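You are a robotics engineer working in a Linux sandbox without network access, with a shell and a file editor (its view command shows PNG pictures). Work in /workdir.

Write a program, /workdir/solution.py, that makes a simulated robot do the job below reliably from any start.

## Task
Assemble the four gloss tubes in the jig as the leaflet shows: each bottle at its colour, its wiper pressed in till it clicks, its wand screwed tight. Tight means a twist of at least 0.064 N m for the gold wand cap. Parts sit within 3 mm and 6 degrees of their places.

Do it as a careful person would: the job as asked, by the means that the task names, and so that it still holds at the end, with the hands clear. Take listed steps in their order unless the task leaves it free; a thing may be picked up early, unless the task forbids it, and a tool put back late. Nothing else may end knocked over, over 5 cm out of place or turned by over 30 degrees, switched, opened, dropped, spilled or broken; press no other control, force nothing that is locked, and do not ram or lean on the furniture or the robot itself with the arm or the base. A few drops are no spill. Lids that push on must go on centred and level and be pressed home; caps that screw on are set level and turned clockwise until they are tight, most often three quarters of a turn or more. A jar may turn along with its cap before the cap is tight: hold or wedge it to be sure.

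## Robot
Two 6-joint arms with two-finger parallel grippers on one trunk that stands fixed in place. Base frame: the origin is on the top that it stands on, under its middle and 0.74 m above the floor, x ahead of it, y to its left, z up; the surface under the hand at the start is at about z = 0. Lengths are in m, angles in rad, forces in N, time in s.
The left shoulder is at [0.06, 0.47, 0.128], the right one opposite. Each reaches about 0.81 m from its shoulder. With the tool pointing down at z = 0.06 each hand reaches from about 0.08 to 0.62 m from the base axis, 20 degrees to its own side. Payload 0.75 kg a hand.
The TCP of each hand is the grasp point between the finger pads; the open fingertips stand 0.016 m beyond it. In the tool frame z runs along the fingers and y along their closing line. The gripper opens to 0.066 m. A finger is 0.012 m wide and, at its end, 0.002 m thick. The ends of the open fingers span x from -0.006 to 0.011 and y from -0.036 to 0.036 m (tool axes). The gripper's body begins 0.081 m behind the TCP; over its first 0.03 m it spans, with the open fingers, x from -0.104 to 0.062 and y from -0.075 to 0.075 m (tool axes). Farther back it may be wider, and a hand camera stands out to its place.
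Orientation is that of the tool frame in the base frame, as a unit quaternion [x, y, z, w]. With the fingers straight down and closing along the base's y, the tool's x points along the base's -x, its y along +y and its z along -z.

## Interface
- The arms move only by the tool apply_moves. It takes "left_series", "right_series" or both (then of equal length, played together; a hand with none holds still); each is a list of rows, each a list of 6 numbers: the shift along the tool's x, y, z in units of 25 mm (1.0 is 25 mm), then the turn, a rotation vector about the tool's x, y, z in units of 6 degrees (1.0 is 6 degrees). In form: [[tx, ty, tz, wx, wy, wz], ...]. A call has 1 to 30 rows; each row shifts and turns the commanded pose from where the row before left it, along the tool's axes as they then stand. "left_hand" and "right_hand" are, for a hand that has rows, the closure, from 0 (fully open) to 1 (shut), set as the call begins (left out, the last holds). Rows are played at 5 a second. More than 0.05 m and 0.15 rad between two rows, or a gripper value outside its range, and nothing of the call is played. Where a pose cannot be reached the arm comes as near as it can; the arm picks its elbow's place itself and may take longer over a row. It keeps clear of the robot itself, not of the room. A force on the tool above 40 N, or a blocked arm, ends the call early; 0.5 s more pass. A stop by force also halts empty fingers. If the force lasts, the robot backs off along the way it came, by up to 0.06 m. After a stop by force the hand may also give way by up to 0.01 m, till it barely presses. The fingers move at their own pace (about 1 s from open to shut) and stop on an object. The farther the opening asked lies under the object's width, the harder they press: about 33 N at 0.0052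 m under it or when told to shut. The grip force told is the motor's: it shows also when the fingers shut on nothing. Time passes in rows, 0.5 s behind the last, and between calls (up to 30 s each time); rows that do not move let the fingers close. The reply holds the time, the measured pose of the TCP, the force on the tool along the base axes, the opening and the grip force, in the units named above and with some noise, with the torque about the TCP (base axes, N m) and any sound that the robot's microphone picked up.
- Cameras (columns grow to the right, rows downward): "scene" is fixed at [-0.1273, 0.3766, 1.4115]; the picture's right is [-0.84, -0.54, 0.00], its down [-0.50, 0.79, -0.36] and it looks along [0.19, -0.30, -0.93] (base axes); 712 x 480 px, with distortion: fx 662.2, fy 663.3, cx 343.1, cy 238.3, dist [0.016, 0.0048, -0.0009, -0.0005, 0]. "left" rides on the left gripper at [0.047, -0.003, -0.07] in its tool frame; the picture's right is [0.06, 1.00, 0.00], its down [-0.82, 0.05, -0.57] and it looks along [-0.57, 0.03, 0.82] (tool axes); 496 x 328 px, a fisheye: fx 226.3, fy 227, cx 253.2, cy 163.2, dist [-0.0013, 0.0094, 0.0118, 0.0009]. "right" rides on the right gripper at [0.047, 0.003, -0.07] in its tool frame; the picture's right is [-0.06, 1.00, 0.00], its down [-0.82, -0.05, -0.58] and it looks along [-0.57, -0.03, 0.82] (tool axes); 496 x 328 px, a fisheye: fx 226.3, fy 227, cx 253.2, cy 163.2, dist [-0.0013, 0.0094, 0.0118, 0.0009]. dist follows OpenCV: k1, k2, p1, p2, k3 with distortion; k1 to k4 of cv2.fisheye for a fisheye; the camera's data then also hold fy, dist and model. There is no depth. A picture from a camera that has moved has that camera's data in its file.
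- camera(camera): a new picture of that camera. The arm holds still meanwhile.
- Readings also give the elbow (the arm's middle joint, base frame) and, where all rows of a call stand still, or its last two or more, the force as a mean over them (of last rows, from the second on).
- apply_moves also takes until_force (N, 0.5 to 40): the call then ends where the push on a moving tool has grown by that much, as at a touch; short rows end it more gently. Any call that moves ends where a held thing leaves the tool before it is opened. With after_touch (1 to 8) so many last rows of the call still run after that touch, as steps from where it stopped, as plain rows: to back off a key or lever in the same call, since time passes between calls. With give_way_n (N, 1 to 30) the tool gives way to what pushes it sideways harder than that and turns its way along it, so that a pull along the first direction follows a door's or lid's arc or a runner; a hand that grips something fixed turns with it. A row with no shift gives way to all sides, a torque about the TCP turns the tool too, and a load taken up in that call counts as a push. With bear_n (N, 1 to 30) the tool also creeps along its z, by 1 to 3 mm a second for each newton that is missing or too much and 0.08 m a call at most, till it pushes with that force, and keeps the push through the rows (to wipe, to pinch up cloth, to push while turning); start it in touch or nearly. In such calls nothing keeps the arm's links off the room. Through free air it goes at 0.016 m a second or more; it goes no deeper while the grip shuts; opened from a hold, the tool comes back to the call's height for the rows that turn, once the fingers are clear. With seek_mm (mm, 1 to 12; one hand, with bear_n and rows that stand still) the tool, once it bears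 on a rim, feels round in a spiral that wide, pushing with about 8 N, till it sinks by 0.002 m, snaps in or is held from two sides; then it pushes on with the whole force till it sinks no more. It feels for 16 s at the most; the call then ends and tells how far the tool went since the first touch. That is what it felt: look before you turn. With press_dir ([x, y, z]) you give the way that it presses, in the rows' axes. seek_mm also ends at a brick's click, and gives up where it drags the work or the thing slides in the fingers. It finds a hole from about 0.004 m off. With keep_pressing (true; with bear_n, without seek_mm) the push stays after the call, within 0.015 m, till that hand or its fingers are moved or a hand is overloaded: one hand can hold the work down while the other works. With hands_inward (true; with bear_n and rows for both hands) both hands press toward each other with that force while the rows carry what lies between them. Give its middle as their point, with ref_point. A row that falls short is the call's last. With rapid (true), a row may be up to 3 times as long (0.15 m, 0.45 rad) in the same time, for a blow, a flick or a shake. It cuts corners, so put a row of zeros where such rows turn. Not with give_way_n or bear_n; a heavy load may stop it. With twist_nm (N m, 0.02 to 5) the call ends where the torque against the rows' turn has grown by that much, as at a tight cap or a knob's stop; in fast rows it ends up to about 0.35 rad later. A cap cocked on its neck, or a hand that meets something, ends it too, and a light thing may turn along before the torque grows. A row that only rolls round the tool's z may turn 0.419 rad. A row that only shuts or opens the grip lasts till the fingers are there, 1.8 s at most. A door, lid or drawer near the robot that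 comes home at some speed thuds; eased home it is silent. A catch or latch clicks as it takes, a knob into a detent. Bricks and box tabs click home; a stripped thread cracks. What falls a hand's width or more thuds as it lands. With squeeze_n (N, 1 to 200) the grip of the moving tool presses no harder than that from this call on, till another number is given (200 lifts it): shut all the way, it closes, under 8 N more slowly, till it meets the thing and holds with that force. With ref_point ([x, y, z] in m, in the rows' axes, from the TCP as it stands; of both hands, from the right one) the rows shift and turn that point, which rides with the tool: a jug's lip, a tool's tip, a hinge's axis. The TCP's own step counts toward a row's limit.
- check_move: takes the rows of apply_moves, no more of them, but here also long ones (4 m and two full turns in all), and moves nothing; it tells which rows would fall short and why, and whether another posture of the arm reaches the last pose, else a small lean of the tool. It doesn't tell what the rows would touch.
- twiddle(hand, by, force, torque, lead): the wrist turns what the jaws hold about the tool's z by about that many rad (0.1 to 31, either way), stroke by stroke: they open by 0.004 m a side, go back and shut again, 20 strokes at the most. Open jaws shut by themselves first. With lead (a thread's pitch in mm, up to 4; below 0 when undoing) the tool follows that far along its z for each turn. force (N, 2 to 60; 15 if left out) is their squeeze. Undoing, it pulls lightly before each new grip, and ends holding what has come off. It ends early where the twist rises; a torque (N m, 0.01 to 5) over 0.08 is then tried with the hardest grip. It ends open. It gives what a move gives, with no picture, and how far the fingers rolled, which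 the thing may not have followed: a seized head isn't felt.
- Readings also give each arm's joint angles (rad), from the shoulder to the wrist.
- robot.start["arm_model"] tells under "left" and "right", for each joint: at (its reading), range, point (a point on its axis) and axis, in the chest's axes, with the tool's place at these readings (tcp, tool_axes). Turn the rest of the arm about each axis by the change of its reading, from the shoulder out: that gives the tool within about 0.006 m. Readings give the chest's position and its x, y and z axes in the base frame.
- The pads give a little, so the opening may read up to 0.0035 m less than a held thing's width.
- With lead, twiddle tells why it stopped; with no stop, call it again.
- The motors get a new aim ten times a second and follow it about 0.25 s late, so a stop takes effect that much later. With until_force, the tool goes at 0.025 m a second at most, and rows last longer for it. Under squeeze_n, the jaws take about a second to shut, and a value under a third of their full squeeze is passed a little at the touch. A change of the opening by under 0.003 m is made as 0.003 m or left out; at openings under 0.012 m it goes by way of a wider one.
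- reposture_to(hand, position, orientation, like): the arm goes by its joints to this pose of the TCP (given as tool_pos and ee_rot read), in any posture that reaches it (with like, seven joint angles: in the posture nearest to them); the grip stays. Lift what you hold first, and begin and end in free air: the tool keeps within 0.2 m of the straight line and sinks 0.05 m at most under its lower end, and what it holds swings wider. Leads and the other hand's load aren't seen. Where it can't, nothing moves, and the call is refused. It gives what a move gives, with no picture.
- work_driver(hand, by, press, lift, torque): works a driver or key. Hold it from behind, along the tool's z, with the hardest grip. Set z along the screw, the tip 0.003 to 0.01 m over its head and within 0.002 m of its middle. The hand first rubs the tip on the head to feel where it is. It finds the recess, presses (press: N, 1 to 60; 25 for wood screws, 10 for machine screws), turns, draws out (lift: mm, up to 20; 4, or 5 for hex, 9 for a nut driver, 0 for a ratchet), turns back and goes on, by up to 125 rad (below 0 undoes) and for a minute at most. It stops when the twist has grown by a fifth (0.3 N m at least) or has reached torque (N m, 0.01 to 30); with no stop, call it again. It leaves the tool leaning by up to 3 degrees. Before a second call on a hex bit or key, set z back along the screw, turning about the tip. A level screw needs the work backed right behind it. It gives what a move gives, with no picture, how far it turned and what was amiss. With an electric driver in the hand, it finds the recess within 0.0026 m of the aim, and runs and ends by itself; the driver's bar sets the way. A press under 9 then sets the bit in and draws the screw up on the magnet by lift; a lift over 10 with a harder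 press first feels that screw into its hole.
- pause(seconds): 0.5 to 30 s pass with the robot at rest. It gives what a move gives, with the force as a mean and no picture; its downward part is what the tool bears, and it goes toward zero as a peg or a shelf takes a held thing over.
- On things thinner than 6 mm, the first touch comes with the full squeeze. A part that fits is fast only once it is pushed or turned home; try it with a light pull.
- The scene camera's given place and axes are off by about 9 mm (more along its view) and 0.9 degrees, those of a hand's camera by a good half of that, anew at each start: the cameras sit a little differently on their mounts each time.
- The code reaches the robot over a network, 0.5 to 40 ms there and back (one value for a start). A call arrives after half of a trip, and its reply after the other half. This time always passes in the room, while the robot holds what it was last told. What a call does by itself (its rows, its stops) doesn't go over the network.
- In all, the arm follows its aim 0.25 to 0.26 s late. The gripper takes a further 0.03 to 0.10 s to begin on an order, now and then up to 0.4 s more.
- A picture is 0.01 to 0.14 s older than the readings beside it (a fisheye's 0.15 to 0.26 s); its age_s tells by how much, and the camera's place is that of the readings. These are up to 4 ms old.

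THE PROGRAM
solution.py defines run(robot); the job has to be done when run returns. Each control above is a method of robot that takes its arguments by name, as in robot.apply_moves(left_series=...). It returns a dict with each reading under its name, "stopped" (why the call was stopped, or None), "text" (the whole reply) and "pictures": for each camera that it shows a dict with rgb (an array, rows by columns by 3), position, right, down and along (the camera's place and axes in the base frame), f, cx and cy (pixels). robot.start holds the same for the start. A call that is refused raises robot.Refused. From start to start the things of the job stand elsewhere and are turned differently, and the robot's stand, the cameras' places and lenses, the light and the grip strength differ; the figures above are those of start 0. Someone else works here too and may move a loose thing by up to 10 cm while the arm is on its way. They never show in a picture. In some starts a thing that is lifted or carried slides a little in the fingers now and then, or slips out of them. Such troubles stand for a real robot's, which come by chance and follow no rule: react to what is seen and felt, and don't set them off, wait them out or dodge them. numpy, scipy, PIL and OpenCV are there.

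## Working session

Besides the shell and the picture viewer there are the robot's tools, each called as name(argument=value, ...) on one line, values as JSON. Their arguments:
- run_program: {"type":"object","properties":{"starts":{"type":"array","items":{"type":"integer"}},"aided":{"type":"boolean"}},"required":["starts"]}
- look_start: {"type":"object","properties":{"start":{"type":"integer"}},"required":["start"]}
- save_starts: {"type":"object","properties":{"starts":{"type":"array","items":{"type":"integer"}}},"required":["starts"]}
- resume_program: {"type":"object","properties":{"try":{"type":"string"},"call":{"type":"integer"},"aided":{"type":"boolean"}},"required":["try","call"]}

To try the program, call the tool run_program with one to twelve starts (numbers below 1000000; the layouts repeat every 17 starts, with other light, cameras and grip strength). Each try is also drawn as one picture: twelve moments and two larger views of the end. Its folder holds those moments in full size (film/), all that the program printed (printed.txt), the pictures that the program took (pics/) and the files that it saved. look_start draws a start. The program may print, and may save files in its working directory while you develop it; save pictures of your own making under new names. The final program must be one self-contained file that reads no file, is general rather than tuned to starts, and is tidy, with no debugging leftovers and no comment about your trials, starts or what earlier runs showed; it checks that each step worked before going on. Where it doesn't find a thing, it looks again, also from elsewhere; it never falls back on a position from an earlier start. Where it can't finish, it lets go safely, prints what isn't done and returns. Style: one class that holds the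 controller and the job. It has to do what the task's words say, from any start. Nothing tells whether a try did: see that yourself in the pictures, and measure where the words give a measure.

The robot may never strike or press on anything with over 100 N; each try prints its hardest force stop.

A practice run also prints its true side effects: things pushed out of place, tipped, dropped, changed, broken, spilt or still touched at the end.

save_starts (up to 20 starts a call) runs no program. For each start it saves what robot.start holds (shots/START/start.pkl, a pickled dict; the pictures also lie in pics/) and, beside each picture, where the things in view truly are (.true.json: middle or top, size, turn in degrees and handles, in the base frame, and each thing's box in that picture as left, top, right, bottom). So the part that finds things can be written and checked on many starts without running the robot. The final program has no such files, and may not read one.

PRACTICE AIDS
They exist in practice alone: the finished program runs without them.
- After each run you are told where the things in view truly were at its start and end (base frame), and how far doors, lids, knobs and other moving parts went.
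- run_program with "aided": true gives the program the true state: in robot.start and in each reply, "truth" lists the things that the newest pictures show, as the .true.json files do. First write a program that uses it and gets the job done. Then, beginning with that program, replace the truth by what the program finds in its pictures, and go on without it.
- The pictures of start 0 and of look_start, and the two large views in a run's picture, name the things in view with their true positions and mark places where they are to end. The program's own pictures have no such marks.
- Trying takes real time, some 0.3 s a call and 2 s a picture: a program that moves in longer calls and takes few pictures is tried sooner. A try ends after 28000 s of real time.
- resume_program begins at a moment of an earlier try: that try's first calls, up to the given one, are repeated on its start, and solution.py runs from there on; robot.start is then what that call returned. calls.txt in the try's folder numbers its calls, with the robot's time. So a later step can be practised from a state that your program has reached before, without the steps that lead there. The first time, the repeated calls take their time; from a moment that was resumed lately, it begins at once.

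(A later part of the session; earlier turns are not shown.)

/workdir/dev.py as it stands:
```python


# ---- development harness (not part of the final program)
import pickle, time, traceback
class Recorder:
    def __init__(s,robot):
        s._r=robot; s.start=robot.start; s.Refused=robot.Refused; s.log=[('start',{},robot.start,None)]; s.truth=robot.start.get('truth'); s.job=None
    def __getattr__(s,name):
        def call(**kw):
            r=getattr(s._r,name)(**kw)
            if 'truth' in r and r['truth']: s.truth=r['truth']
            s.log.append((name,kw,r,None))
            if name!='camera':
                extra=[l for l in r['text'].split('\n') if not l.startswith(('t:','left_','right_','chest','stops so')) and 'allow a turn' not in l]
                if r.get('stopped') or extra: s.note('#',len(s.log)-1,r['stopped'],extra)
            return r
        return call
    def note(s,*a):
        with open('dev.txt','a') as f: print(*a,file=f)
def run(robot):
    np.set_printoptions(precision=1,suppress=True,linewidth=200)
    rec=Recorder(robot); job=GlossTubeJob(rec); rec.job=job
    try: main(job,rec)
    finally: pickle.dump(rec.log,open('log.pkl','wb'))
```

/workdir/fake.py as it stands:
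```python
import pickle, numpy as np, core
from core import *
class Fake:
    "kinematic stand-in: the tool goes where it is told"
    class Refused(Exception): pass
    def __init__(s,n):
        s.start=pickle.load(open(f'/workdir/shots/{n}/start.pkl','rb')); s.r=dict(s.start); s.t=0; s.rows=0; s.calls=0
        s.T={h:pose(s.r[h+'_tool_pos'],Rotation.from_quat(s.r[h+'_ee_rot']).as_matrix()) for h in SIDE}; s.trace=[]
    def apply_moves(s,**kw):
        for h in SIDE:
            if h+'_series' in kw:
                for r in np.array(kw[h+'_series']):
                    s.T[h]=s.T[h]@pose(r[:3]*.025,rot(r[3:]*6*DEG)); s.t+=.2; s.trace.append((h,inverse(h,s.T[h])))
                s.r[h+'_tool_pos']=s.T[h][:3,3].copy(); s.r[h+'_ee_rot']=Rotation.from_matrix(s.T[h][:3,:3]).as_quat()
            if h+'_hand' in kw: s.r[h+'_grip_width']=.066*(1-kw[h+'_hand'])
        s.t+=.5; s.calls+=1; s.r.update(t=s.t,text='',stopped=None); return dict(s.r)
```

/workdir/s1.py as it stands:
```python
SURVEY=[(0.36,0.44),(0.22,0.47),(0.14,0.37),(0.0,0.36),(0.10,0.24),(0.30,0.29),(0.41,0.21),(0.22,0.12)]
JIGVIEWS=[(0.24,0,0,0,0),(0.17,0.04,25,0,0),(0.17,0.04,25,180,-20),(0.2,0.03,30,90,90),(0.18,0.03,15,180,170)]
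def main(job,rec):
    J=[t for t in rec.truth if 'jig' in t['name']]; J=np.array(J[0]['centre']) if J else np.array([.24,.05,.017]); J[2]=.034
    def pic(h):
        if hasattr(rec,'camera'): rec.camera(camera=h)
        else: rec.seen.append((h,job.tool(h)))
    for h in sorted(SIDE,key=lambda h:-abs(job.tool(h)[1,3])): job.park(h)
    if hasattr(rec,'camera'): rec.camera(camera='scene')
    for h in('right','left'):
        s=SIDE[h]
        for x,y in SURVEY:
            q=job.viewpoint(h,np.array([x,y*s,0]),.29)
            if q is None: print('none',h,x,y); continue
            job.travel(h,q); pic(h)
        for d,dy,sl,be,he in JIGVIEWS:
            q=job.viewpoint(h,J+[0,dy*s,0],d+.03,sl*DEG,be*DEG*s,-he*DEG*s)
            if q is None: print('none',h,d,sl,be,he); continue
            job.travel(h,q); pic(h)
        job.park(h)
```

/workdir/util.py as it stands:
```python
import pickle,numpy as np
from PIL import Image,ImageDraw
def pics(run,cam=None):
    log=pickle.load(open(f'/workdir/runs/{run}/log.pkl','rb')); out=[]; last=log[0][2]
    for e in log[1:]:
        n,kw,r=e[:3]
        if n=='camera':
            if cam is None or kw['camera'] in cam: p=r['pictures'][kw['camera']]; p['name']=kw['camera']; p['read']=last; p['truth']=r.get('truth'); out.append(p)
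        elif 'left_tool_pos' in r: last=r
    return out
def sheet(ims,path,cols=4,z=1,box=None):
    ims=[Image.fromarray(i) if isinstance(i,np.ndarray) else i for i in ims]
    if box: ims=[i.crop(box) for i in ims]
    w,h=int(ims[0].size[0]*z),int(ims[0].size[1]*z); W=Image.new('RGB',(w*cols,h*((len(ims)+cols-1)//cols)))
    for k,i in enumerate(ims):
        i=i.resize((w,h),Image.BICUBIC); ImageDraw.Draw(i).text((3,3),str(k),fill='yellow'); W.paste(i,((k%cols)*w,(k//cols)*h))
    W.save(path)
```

run_program(starts=[17,18,19,20,21,22,23,24,25], aided=true)

```text
start 17: the program ran to its end; ended at 78 s after 57 calls; force stops 0; side effects: none; picture: runs/010_start17/film.png
truly, at the start (base frame, m): capping jig middle [0.318, 0.023, 0.017], turned -90.0 degrees; pink gloss bottle middle [0.382, 0.236, 0.043], turned -86.0 degrees; red gloss bottle middle [0.236, 0.378, 0.037], turned -124.0 degrees; orange gloss bottle middle [0.121, 0.184, 0.037], turned -49.0 degrees; purple gloss bottle middle [0.378, 0.3, 0.043], turned -86.0 degrees; neck wiper middle [0.232, -0.13, 0.006], turned -175.0 degrees; gold wand cap middle [0.453, 0.039, 0.011], turned -47.0 degrees; neck wiper middle [0.213, -0.211, 0.006], turned 19.0 degrees; gold wand cap middle [0.254, -0.407, 0.011], turned -107.0 degrees; neck wiper middle [0.13, -0.359, 0.006], turned 173.0 degrees; gold wand cap middle [0.438, -0.169, 0.011], turned -150.0 degrees; neck wiper middle [0.254, -0.297, 0.006], turned -138.0 degrees; gold wand cap middle [0.448, -0.388, 0.011], turned -138.0 degrees; gloss tube leaflet middle [0.584, 0.021, 0.133], turned -87.0 degrees; bottle board middle [0.348, 0.266, 0.008], turned -86.0 degrees; wand rack middle [0.338, -0.248, 0.034],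 turned -90.0 degrees
truly, at the end (base frame, m): capping jig middle [0.318, 0.023, 0.017], turned -90.0 degrees; pink gloss bottle middle [0.382, 0.236, 0.043], turned -86.0 degrees; red gloss bottle middle [0.236, 0.378, 0.037], turned -124.0 degrees; orange gloss bottle middle [0.121, 0.184, 0.037], turned -49.0 degrees; purple gloss bottle middle [0.378, 0.3, 0.043], turned -86.0 degrees; neck wiper middle [0.232, -0.13, 0.006], turned -175.0 degrees; gold wand cap middle [0.453, 0.039, 0.011], turned -47.0 degrees; neck wiper middle [0.213, -0.211, 0.006], turned 19.0 degrees; gold wand cap middle [0.254, -0.407, 0.011], turned -107.0 degrees; neck wiper middle [0.13, -0.359, 0.006], turned 173.0 degrees; gold wand cap middle [0.438, -0.169, 0.011], turned -150.0 degrees; neck wiper middle [0.254, -0.297, 0.006], turned -138.0 degrees; gold wand cap middle [0.448, -0.388, 0.011], turned -138.0 degrees; wand rack middle [0.338, -0.248, 0.034], turned -90.0 degrees; bottle board middle [0.348, 0.266, 0.008], turned -86.0 degrees; black hose plug middle [0.471, -0.457, 0.007], turned 0.0 degrees

start 18: the program ran to its end; ended at 79 s after 57 calls; force stops 0; side effects: none; picture: runs/010_start18/film.png
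truly, at the start (base frame, m): capping jig middle [0.268, 0.073, 0.017], turned -90.0 degrees; pink gloss bottle middle [0.319, 0.282, 0.043], turned -95.0 degrees; red gloss bottle middle [0.16, 0.344, 0.037], turned 138.0 degrees; orange gloss bottle middle [0.131, 0.113, 0.037], turned 90.0 degrees; purple gloss bottle middle [0.324, 0.346, 0.043], turned -95.0 degrees; neck wiper middle [0.187, -0.089, 0.006], turned -141.0 degrees; gold wand cap middle [0.374, -0.282, 0.011], turned -143.0 degrees; neck wiper middle [0.158, -0.194, 0.006], turned -57.0 degrees; gold wand cap middle [0.35, -0.035, 0.011], turned -14.0 degrees; neck wiper middle [0.199, -0.238, 0.006], turned -110.0 degrees; gold wand cap middle [0.407, -0.265, 0.011], turned 67.0 degrees; neck wiper middle [0.212, -0.334, 0.006], turned -154.0 degrees; gold wand cap middle [0.377, -0.154, 0.01], turned 129.0 degrees; gloss tube leaflet middle [0.518, 0.072, 0.133], turned -90.0 degrees; wand rack middle [0.288, -0.198, 0.034], turned -90.0 degrees; bottle board middle [0.289, 0.317, 0.008], turned -95.0 degrees
truly, at the end (base frame, m): capping jig middle [0.268, 0.073, 0.017], turned -90.0 degrees; pink gloss bottle middle [0.319, 0.282, 0.043], turned -95.0 degrees; red gloss bottle middle [0.16, 0.344, 0.037], turned 138.0 degrees; orange gloss bottle middle [0.131, 0.113, 0.037], turned 90.0 degrees; purple gloss bottle middle [0.324, 0.346, 0.043], turned -95.0 degrees; neck wiper middle [0.187, -0.089, 0.006], turned -141.0 degrees; gold wand cap middle [0.374, -0.282, 0.011], turned -143.0 degrees; neck wiper middle [0.158, -0.194, 0.006], turned -57.0 degrees; gold wand cap middle [0.35, -0.035, 0.011], turned -14.0 degrees; neck wiper middle [0.199, -0.238, 0.006], turned -110.0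 degrees; gold wand cap middle [0.407, -0.265, 0.011], turned 67.0 degrees; neck wiper middle [0.212, -0.334, 0.006], turned -154.0 degrees; gold wand cap middle [0.377, -0.154, 0.01], turned 129.0 degrees; bottle board middle [0.289, 0.317, 0.008], turned -95.0 degrees; wand rack middle [0.288, -0.198, 0.034], turned -90.0 degrees; black hose plug middle [0.421, -0.407, 0.007], turned 0.0 degrees

start 19: the program ran to its end; ended at 80 s after 57 calls; force stops 0; side effects: none; picture: runs/010_start19/film.png
truly, at the start (base frame, m): capping jig middle [0.268, 0.073, 0.017], turned -90.0 degrees; pink gloss bottle middle [0.393, 0.169, 0.037], turned -35.0 degrees; red gloss bottle middle [0.257, 0.358, 0.043], turned -95.0 degrees; orange gloss bottle middle [0.251, 0.295, 0.043], turned -95.0 degrees; purple gloss bottle middle [0.321, 0.353, 0.043], turned -95.0 degrees; neck wiper middle [0.083, -0.139, 0.006], turned -16.0 degrees; gold wand cap middle [0.307, -0.344, 0.011], turned 157.0 degrees; neck wiper middle [0.146, -0.232, 0.006], turned -161.0 degrees; gold wand cap middle [0.37, -0.164, 0.01], turned -78.0 degrees; neck wiper middle [0.115, -0.279, 0.006], turned 179.0 degrees; gold wand cap middle [0.223, -0.359, 0.01], turned -174.0 degrees; neck wiper middle [0.187, -0.205, 0.006], turned -102.0 degrees; gold wand cap middle [0.124, -0.081, 0.01], turned 71.0 degrees; wand rack middle [0.288, -0.198, 0.034], turned -90.0 degrees; gloss tube leaflet middle [0.557, 0.052, 0.133], turned -95.0 degrees; black air hose middle [0.443, -0.295, 0.004]
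truly, at the end (base frame, m): capping jig middle [0.268, 0.073, 0.017], turned -90.0 degrees; pink gloss bottle middle [0.393, 0.169, 0.037], turned -35.0 degrees; red gloss bottle middle [0.257, 0.358, 0.043], turned -95.0 degrees; orange gloss bottle middle [0.251, 0.295, 0.043], turned -95.0 degrees; purple gloss bottle middle [0.321, 0.353, 0.043], turned -95.0 degrees; neck wiper middle [0.083, -0.139, 0.006], turned -16.0 degrees; gold wand cap middle [0.307, -0.344, 0.011], turned 157.0 degrees; neck wiper middle [0.146, -0.232, 0.006], turned -161.0 degrees; gold wand cap middle [0.37, -0.164, 0.01], turned -78.0 degrees; neck wiper middle [0.115, -0.279, 0.006], turned 179.0 degrees; gold wand cap middle [0.223, -0.359, 0.01], turned -174.0 degrees; neck wiper middle [0.187, -0.205, 0.006], turned -102.0 degrees; gold wand cap middle [0.124, -0.081, 0.01], turned 71.0 degrees; bottle board middle [0.286, 0.324, 0.008], turned -95.0 degrees; wand rack middle [0.288, -0.198, 0.034], turned -90.0 degrees; black hose plug middle [0.421, -0.407, 0.007], turned 0.0 degrees

start 20: the program ran to its end; ended at 80 s after 57 calls; force stops 0; side effects: none; picture: runs/010_start20/film.png
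truly, at the start (base frame, m): capping jig middle [0.268, 0.073, 0.017], turned -90.0 degrees; pink gloss bottle middle [0.383, 0.367, 0.037], turned -17.0 degrees; red gloss bottle middle [0.248, 0.468, 0.037], turned -122.0 degrees; orange gloss bottle middle [0.255, 0.291, 0.043], turned -85.0 degrees; purple gloss bottle middle [0.314, 0.36, 0.043], turned -85.0 degrees; neck wiper middle [0.164, -0.044, 0.006], turned -7.0 degrees; gold wand cap middle [0.404, 0.089, 0.012], turned 136.0 degrees; neck wiper middle [0.146, -0.172, 0.006], turned 100.0 degrees; gold wand cap middle [0.363, -0.292, 0.012], turned 128.0 degrees; neck wiper middle [0.152, -0.281, 0.006], turned -119.0 degrees; gold wand cap middle [0.367, -0.36, 0.011], turned 35.0 degrees; neck wiper middle [0.253, -0.276, 0.014], turned -90.0 degrees; gold wand cap middle [0.349, -0.131, 0.056], turned -136.0 degrees; wand rack middle [0.288, -0.198, 0.034], turned -90.0 degrees; gloss tube leaflet middle [0.534, 0.049, 0.133], turned -102.0 degrees; bottle board middle [0.285, 0.326, 0.008], turned -85.0 degrees
truly, at the end (base frame, m): capping jig middle [0.268, 0.073, 0.017], turned -90.0 degrees; pink gloss bottle middle [0.383, 0.367, 0.037], turned -17.0 degrees; red gloss bottle middle [0.248, 0.468, 0.037], turned -122.0 degrees; orange gloss bottle middle [0.255, 0.291, 0.043], turned -85.0 degrees; purple gloss bottle middle [0.314, 0.36, 0.043], turned -85.0 degrees; neck wiper middle [0.164, -0.044, 0.006], turned -7.0 degrees; gold wand cap middle [0.404, 0.089, 0.012], turned 136.0 degrees; neck wiper middle [0.146, -0.172, 0.006], turned 100.0 degrees; gold wand cap middle [0.363, -0.292, 0.012], turned 128.0 degrees; neck wiper middle [0.152, -0.281, 0.006], turned -119.0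 degrees; gold wand cap middle [0.367, -0.36, 0.011], turned 35.0 degrees; neck wiper middle [0.253, -0.276, 0.014], turned -90.0 degrees; gold wand cap middle [0.349, -0.131, 0.056], turned -136.0 degrees; bottle board middle [0.285, 0.326, 0.008], turned -85.0 degrees; wand rack middle [0.288, -0.198, 0.034], turned -90.0 degrees; black hose plug middle [0.421, -0.407, 0.007], turned 0.0 degrees

start 21: the program ran to its end; ended at 82 s after 57 calls; force stops 0; side effects: none; picture: runs/010_start21/film.png
truly, at the start (base frame, m): capping jig middle [0.268, 0.073, 0.017], turned -90.0 degrees; pink gloss bottle middle [0.354, 0.208, 0.037], turned 33.0 degrees; red gloss bottle middle [0.181, 0.391, 0.037], turned 62.0 degrees; orange gloss bottle middle [0.123, 0.296, 0.037], turned -2.0 degrees; purple gloss bottle middle [0.326, 0.357, 0.043], turned -88.0 degrees; neck wiper middle [0.16, -0.066, 0.006], turned 81.0 degrees; gold wand cap middle [0.283, -0.095, 0.011], turned 157.0 degrees; neck wiper middle [0.237, -0.2, 0.014], turned -176.0 degrees; gold wand cap middle [0.307, -0.365, 0.01], turned 144.0 degrees; neck wiper middle [0.151, -0.314, 0.006], turned 133.0 degrees; gold wand cap middle [0.371, -0.161, 0.011], turned -13.0 degrees; neck wiper middle [0.154, -0.234, 0.006], turned -95.0 degrees; gold wand cap middle [0.38, -0.336, 0.011], turned -95.0 degrees; wand rack middle [0.288, -0.198, 0.034], turned -90.0 degrees; gloss tube leaflet middle [0.539, 0.032, 0.133], turned -92.0 degrees; black air hose middle [0.443, -0.295, 0.004]
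truly, at the end (base frame, m): capping jig middle [0.268, 0.073, 0.017], turned -90.0 degrees; pink gloss bottle middle [0.354, 0.208, 0.037], turned 33.0 degrees; red gloss bottle middle [0.181, 0.391, 0.037], turned 62.0 degrees; orange gloss bottle middle [0.123, 0.296, 0.037], turned -2.0 degrees; purple gloss bottle middle [0.326, 0.357, 0.043], turned -88.0 degrees; neck wiper middle [0.16, -0.066, 0.006], turned 81.0 degrees; gold wand cap middle [0.283, -0.095, 0.011], turned 157.0 degrees; neck wiper middle [0.237, -0.2, 0.014], turned -176.0 degrees; gold wand cap middle [0.307, -0.365, 0.01], turned 144.0 degrees; neck wiper middle [0.151, -0.314, 0.006], turned 133.0 degrees; gold wand cap middle [0.371, -0.161, 0.011], turned -13.0 degrees; neck wiper middle [0.154, -0.234, 0.006], turned -95.0 degrees; gold wand cap middle [0.38, -0.336, 0.011], turned -95.0 degrees; bottle board middle [0.295, 0.324, 0.008], turned -88.0 degrees; wand rack middle [0.288, -0.198, 0.034], turned -90.0 degrees; black hose plug middle [0.421, -0.407, 0.007], turned 0.0 degrees

start 22: the program ran to its end; ended at 77 s after 57 calls; force stops 0; side effects: none; picture: runs/010_start22/film.png
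truly, at the start (base frame, m): capping jig middle [0.218, 0.023, 0.017], turned -90.0 degrees; pink gloss bottle middle [0.331, 0.189, 0.037], turned -1.0 degrees; red gloss bottle middle [0.192, 0.301, 0.043], turned -83.0 degrees; orange gloss bottle middle [0.199, 0.238, 0.043], turned -83.0 degrees; purple gloss bottle middle [0.255, 0.309, 0.043], turned -83.0 degrees; neck wiper middle [0.133, -0.107, 0.006], turned 71.0 degrees; gold wand cap middle [0.372, -0.242, 0.011], turned 112.0 degrees; neck wiper middle [0.105, -0.231, 0.006], turned -34.0 degrees; gold wand cap middle [0.294, 0.096, 0.011], turned -30.0 degrees; neck wiper middle [0.108, -0.276, 0.006], turned -105.0 degrees; gold wand cap middle [0.1, -0.198, 0.011], turned 46.0 degrees; neck wiper middle [0.165, -0.301, 0.014], turned -167.0 degrees; gold wand cap middle [0.368, -0.093, 0.011], turned 30.0 degrees; gloss tube leaflet middle [0.482, 0.017, 0.133], turned -85.0 degrees; wand rack middle [0.214, -0.248, 0.034], turned -91.0 degrees; bottle board middle [0.227, 0.273, 0.008], turned -83.0 degrees
truly, at the end (base frame, m): capping jig middle [0.218, 0.023, 0.017], turned -90.0 degrees; pink gloss bottle middle [0.331, 0.189, 0.037], turned -1.0 degrees; red gloss bottle middle [0.192, 0.301, 0.043], turned -83.0 degrees; orange gloss bottle middle [0.199, 0.238, 0.043], turned -83.0 degrees; purple gloss bottle middle [0.255, 0.309, 0.043], turned -83.0 degrees; neck wiper middle [0.133, -0.107, 0.006], turned 71.0 degrees; gold wand cap middle [0.372, -0.242, 0.011], turned 112.0 degrees; neck wiper middle [0.105, -0.231, 0.006], turned -34.0 degrees; gold wand cap middle [0.294, 0.096, 0.011], turned -30.0 degrees; neck wiper middle [0.108, -0.276, 0.006], turned -105.0 degrees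; gold wand cap middle [0.1, -0.198, 0.011], turned 46.0 degrees; neck wiper middle [0.165, -0.301, 0.014], turned -167.0 degrees; gold wand cap middle [0.368, -0.093, 0.011], turned 30.0 degrees; wand rack middle [0.214, -0.248, 0.034], turned -91.0 degrees; bottle board middle [0.227, 0.273, 0.008], turned -83.0 degrees; black air hose middle [0.393, -0.345, 0.004]

start 23: the program ran to its end; ended at 80 s after 57 calls; force stops 0; side effects: none; picture: runs/010_start23/film.png
truly, at the start (base frame, m): capping jig middle [0.268, 0.073, 0.017], turned -90.0 degrees; pink gloss bottle middle [0.349, 0.194, 0.037], turned -95.0 degrees; red gloss bottle middle [0.256, 0.344, 0.043], turned -90.0 degrees; orange gloss bottle middle [0.122, 0.272, 0.037], turned 74.0 degrees; purple gloss bottle middle [0.32, 0.344, 0.043], turned -90.0 degrees; neck wiper middle [0.199, -0.134, 0.006], turned 152.0 degrees; gold wand cap middle [0.357, -0.347, 0.01], turned -25.0 degrees; neck wiper middle [0.253, -0.172, 0.014], turned -90.0 degrees; gold wand cap middle [0.268, -0.069, 0.01], turned 171.0 degrees; neck wiper middle [0.234, -0.253, 0.014], turned -32.0 degrees; gold wand cap middle [0.355, 0.11, 0.011], turned -30.0 degrees; neck wiper middle [0.25, -0.289, 0.014], turned 85.0 degrees; gold wand cap middle [0.284, -0.123, 0.019], turned 37.0 degrees; wand rack middle [0.288, -0.198, 0.034], turned -90.0 degrees; gloss tube leaflet middle [0.524, 0.062, 0.133], turned -99.0 degrees; black air hose middle [0.443, -0.295, 0.004]
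truly, at the end (base frame, m): capping jig middle [0.268, 0.073, 0.017], turned -90.0 degrees; pink gloss bottle middle [0.349, 0.194, 0.037], turned -95.0 degrees; red gloss bottle middle [0.256, 0.344, 0.043], turned -90.0 degrees; orange gloss bottle middle [0.122, 0.272, 0.037], turned 74.0 degrees; purple gloss bottle middle [0.32, 0.344, 0.043], turned -90.0 degrees; neck wiper middle [0.199, -0.134, 0.006], turned 152.0 degrees; gold wand cap middle [0.357, -0.347, 0.01], turned -25.0 degrees; neck wiper middle [0.253, -0.172, 0.014], turned -90.0 degrees; gold wand cap middle [0.268, -0.069, 0.01], turned 171.0 degrees; neck wiper middle [0.234, -0.253, 0.014], turned -32.0 degrees; gold wand cap middle [0.355, 0.11, 0.011], turned -30.0 degrees; neck wiper middle [0.25, -0.289, 0.014], turned 85.0 degrees; gold wand cap middle [0.284, -0.123, 0.019], turned 37.0 degrees; bottle board middle [0.288, 0.312, 0.008], turned -90.0 degrees; wand rack middle [0.288, -0.198, 0.034], turned -90.0 degrees; black hose plug middle [0.421, -0.407, 0.007], turned 0.0 degrees

start 24: the program ran to its end; ended at 80 s after 57 calls; force stops 0; side effects: none; picture: runs/010_start24/film.png
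truly, at the start (base frame, m): capping jig middle [0.318, 0.023, 0.017], turned -90.0 degrees; pink gloss bottle middle [0.395, 0.222, 0.043], turned -73.0 degrees; red gloss bottle middle [0.156, 0.335, 0.037], turned 28.0 degrees; orange gloss bottle middle [0.186, 0.165, 0.037], turned -43.0 degrees; purple gloss bottle middle [0.377, 0.283, 0.043], turned -73.0 degrees; neck wiper middle [0.14, -0.13, 0.006], turned -100.0 degrees; gold wand cap middle [0.421, -0.313, 0.011], turned 146.0 degrees; neck wiper middle [0.281, -0.204, 0.014], turned -171.0 degrees; gold wand cap middle [0.33, -0.386, 0.011], turned -66.0 degrees; neck wiper middle [0.165, -0.381, 0.006], turned -64.0 degrees; gold wand cap middle [0.415, -0.349, 0.011], turned 138.0 degrees; neck wiper middle [0.215, -0.284, 0.006], turned 53.0 degrees; gold wand cap middle [0.378, -0.04, 0.011], turned 144.0 degrees; wand rack middle [0.338, -0.248, 0.034], turned -90.0 degrees; gloss tube leaflet middle [0.573, 0.047, 0.133], turned -89.0 degrees; bottle board middle [0.355, 0.243, 0.008], turned -73.0 degrees
truly, at the end (base frame, m): capping jig middle [0.318, 0.023, 0.017], turned -90.0 degrees; pink gloss bottle middle [0.395, 0.222, 0.043], turned -73.0 degrees; red gloss bottle middle [0.156, 0.335, 0.037], turned 28.0 degrees; orange gloss bottle middle [0.186, 0.165, 0.037], turned -43.0 degrees; purple gloss bottle middle [0.377, 0.283, 0.043], turned -73.0 degrees; neck wiper middle [0.14, -0.13, 0.006], turned -100.0 degrees; gold wand cap middle [0.421, -0.313, 0.011], turned 146.0 degrees; neck wiper middle [0.281, -0.204, 0.014], turned -171.0 degrees; gold wand cap middle [0.33, -0.386, 0.011], turned -66.0 degrees; neck wiper middle [0.165, -0.381, 0.006], turned -64.0 degrees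; gold wand cap middle [0.415, -0.349, 0.011], turned 138.0 degrees; neck wiper middle [0.215, -0.284, 0.006], turned 53.0 degrees; gold wand cap middle [0.378, -0.04, 0.011], turned 144.0 degrees; wand rack middle [0.338, -0.248, 0.034], turned -90.0 degrees; bottle board middle [0.355, 0.243, 0.008], turned -73.0 degrees; black air hose middle [0.493, -0.345, 0.004]

start 25: the program ran to its end; ended at 81 s after 57 calls; force stops 0; side effects: none; picture: runs/010_start25/film.png
truly, at the start (base frame, m): capping jig middle [0.268, 0.073, 0.017], turned -90.0 degrees; pink gloss bottle middle [0.372, 0.205, 0.037], turned -28.0 degrees; red gloss bottle middle [0.243, 0.342, 0.043], turned -79.0 degrees; orange gloss bottle middle [0.255, 0.279, 0.043], turned -79.0 degrees; purple gloss bottle middle [0.306, 0.354, 0.043], turned -79.0 degrees; neck wiper middle [0.153, -0.05, 0.006], turned -153.0 degrees; gold wand cap middle [0.405, -0.131, 0.011], turned -120.0 degrees; neck wiper middle [0.124, -0.318, 0.006], turned 58.0 degrees; gold wand cap middle [0.319, -0.313, 0.011], turned 89.0 degrees; neck wiper middle [0.154, -0.242, 0.006], turned -12.0 degrees; gold wand cap middle [0.379, 0.115, 0.01], turned 17.0 degrees; neck wiper middle [0.216, -0.276, 0.006], turned 87.0 degrees; gold wand cap middle [0.418, -0.053, 0.01], turned -82.0 degrees; wand rack middle [0.288, -0.198, 0.034], turned -90.0 degrees; gloss tube leaflet middle [0.538, 0.087, 0.133], turned -85.0 degrees; bottle board middle [0.281, 0.316, 0.008], turned -79.0 degrees
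truly, at the end (base frame, m): capping jig middle [0.268, 0.073, 0.017], turned -90.0 degrees; pink gloss bottle middle [0.372, 0.205, 0.037], turned -28.0 degrees; red gloss bottle middle [0.243, 0.342, 0.043], turned -79.0 degrees; orange gloss bottle middle [0.255, 0.279, 0.043], turned -79.0 degrees; purple gloss bottle middle [0.306, 0.354, 0.043], turned -79.0 degrees; neck wiper middle [0.153, -0.05, 0.006], turned -153.0 degrees; gold wand cap middle [0.405, -0.131, 0.011], turned -120.0 degrees; neck wiper middle [0.124, -0.318, 0.006], turned 58.0 degrees; gold wand cap middle [0.319, -0.313, 0.011], turned 89.0 degrees; neck wiper middle [0.154, -0.242, 0.006], turned -12.0 degrees; gold wand cap middle [0.379, 0.115, 0.01], turned 17.0 degrees; neck wiper middle [0.216, -0.276, 0.006], turned 87.0 degrees; gold wand cap middle [0.418, -0.053, 0.01], turned -82.0 degrees; bottle board middle [0.281, 0.316, 0.008], turned -79.0 degrees; wand rack middle [0.288, -0.198, 0.034], turned -90.0 degrees; black hose plug middle [0.421, -0.407, 0.007], turned 0.0 degrees
```

```bash
cd /workdir
cat > t1.py <<'E'
from util import *
ims=[]
for s in(17,19,21,23,25,22):
    P=pics(f'010_start{s}',('left','right')); ims+=[P[i]['rgb'] for i in(4,5,18,23)]
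sheet(ims,'viz/b.png',4,z=1)
E
python t1.py
```

```text
(no output)
```

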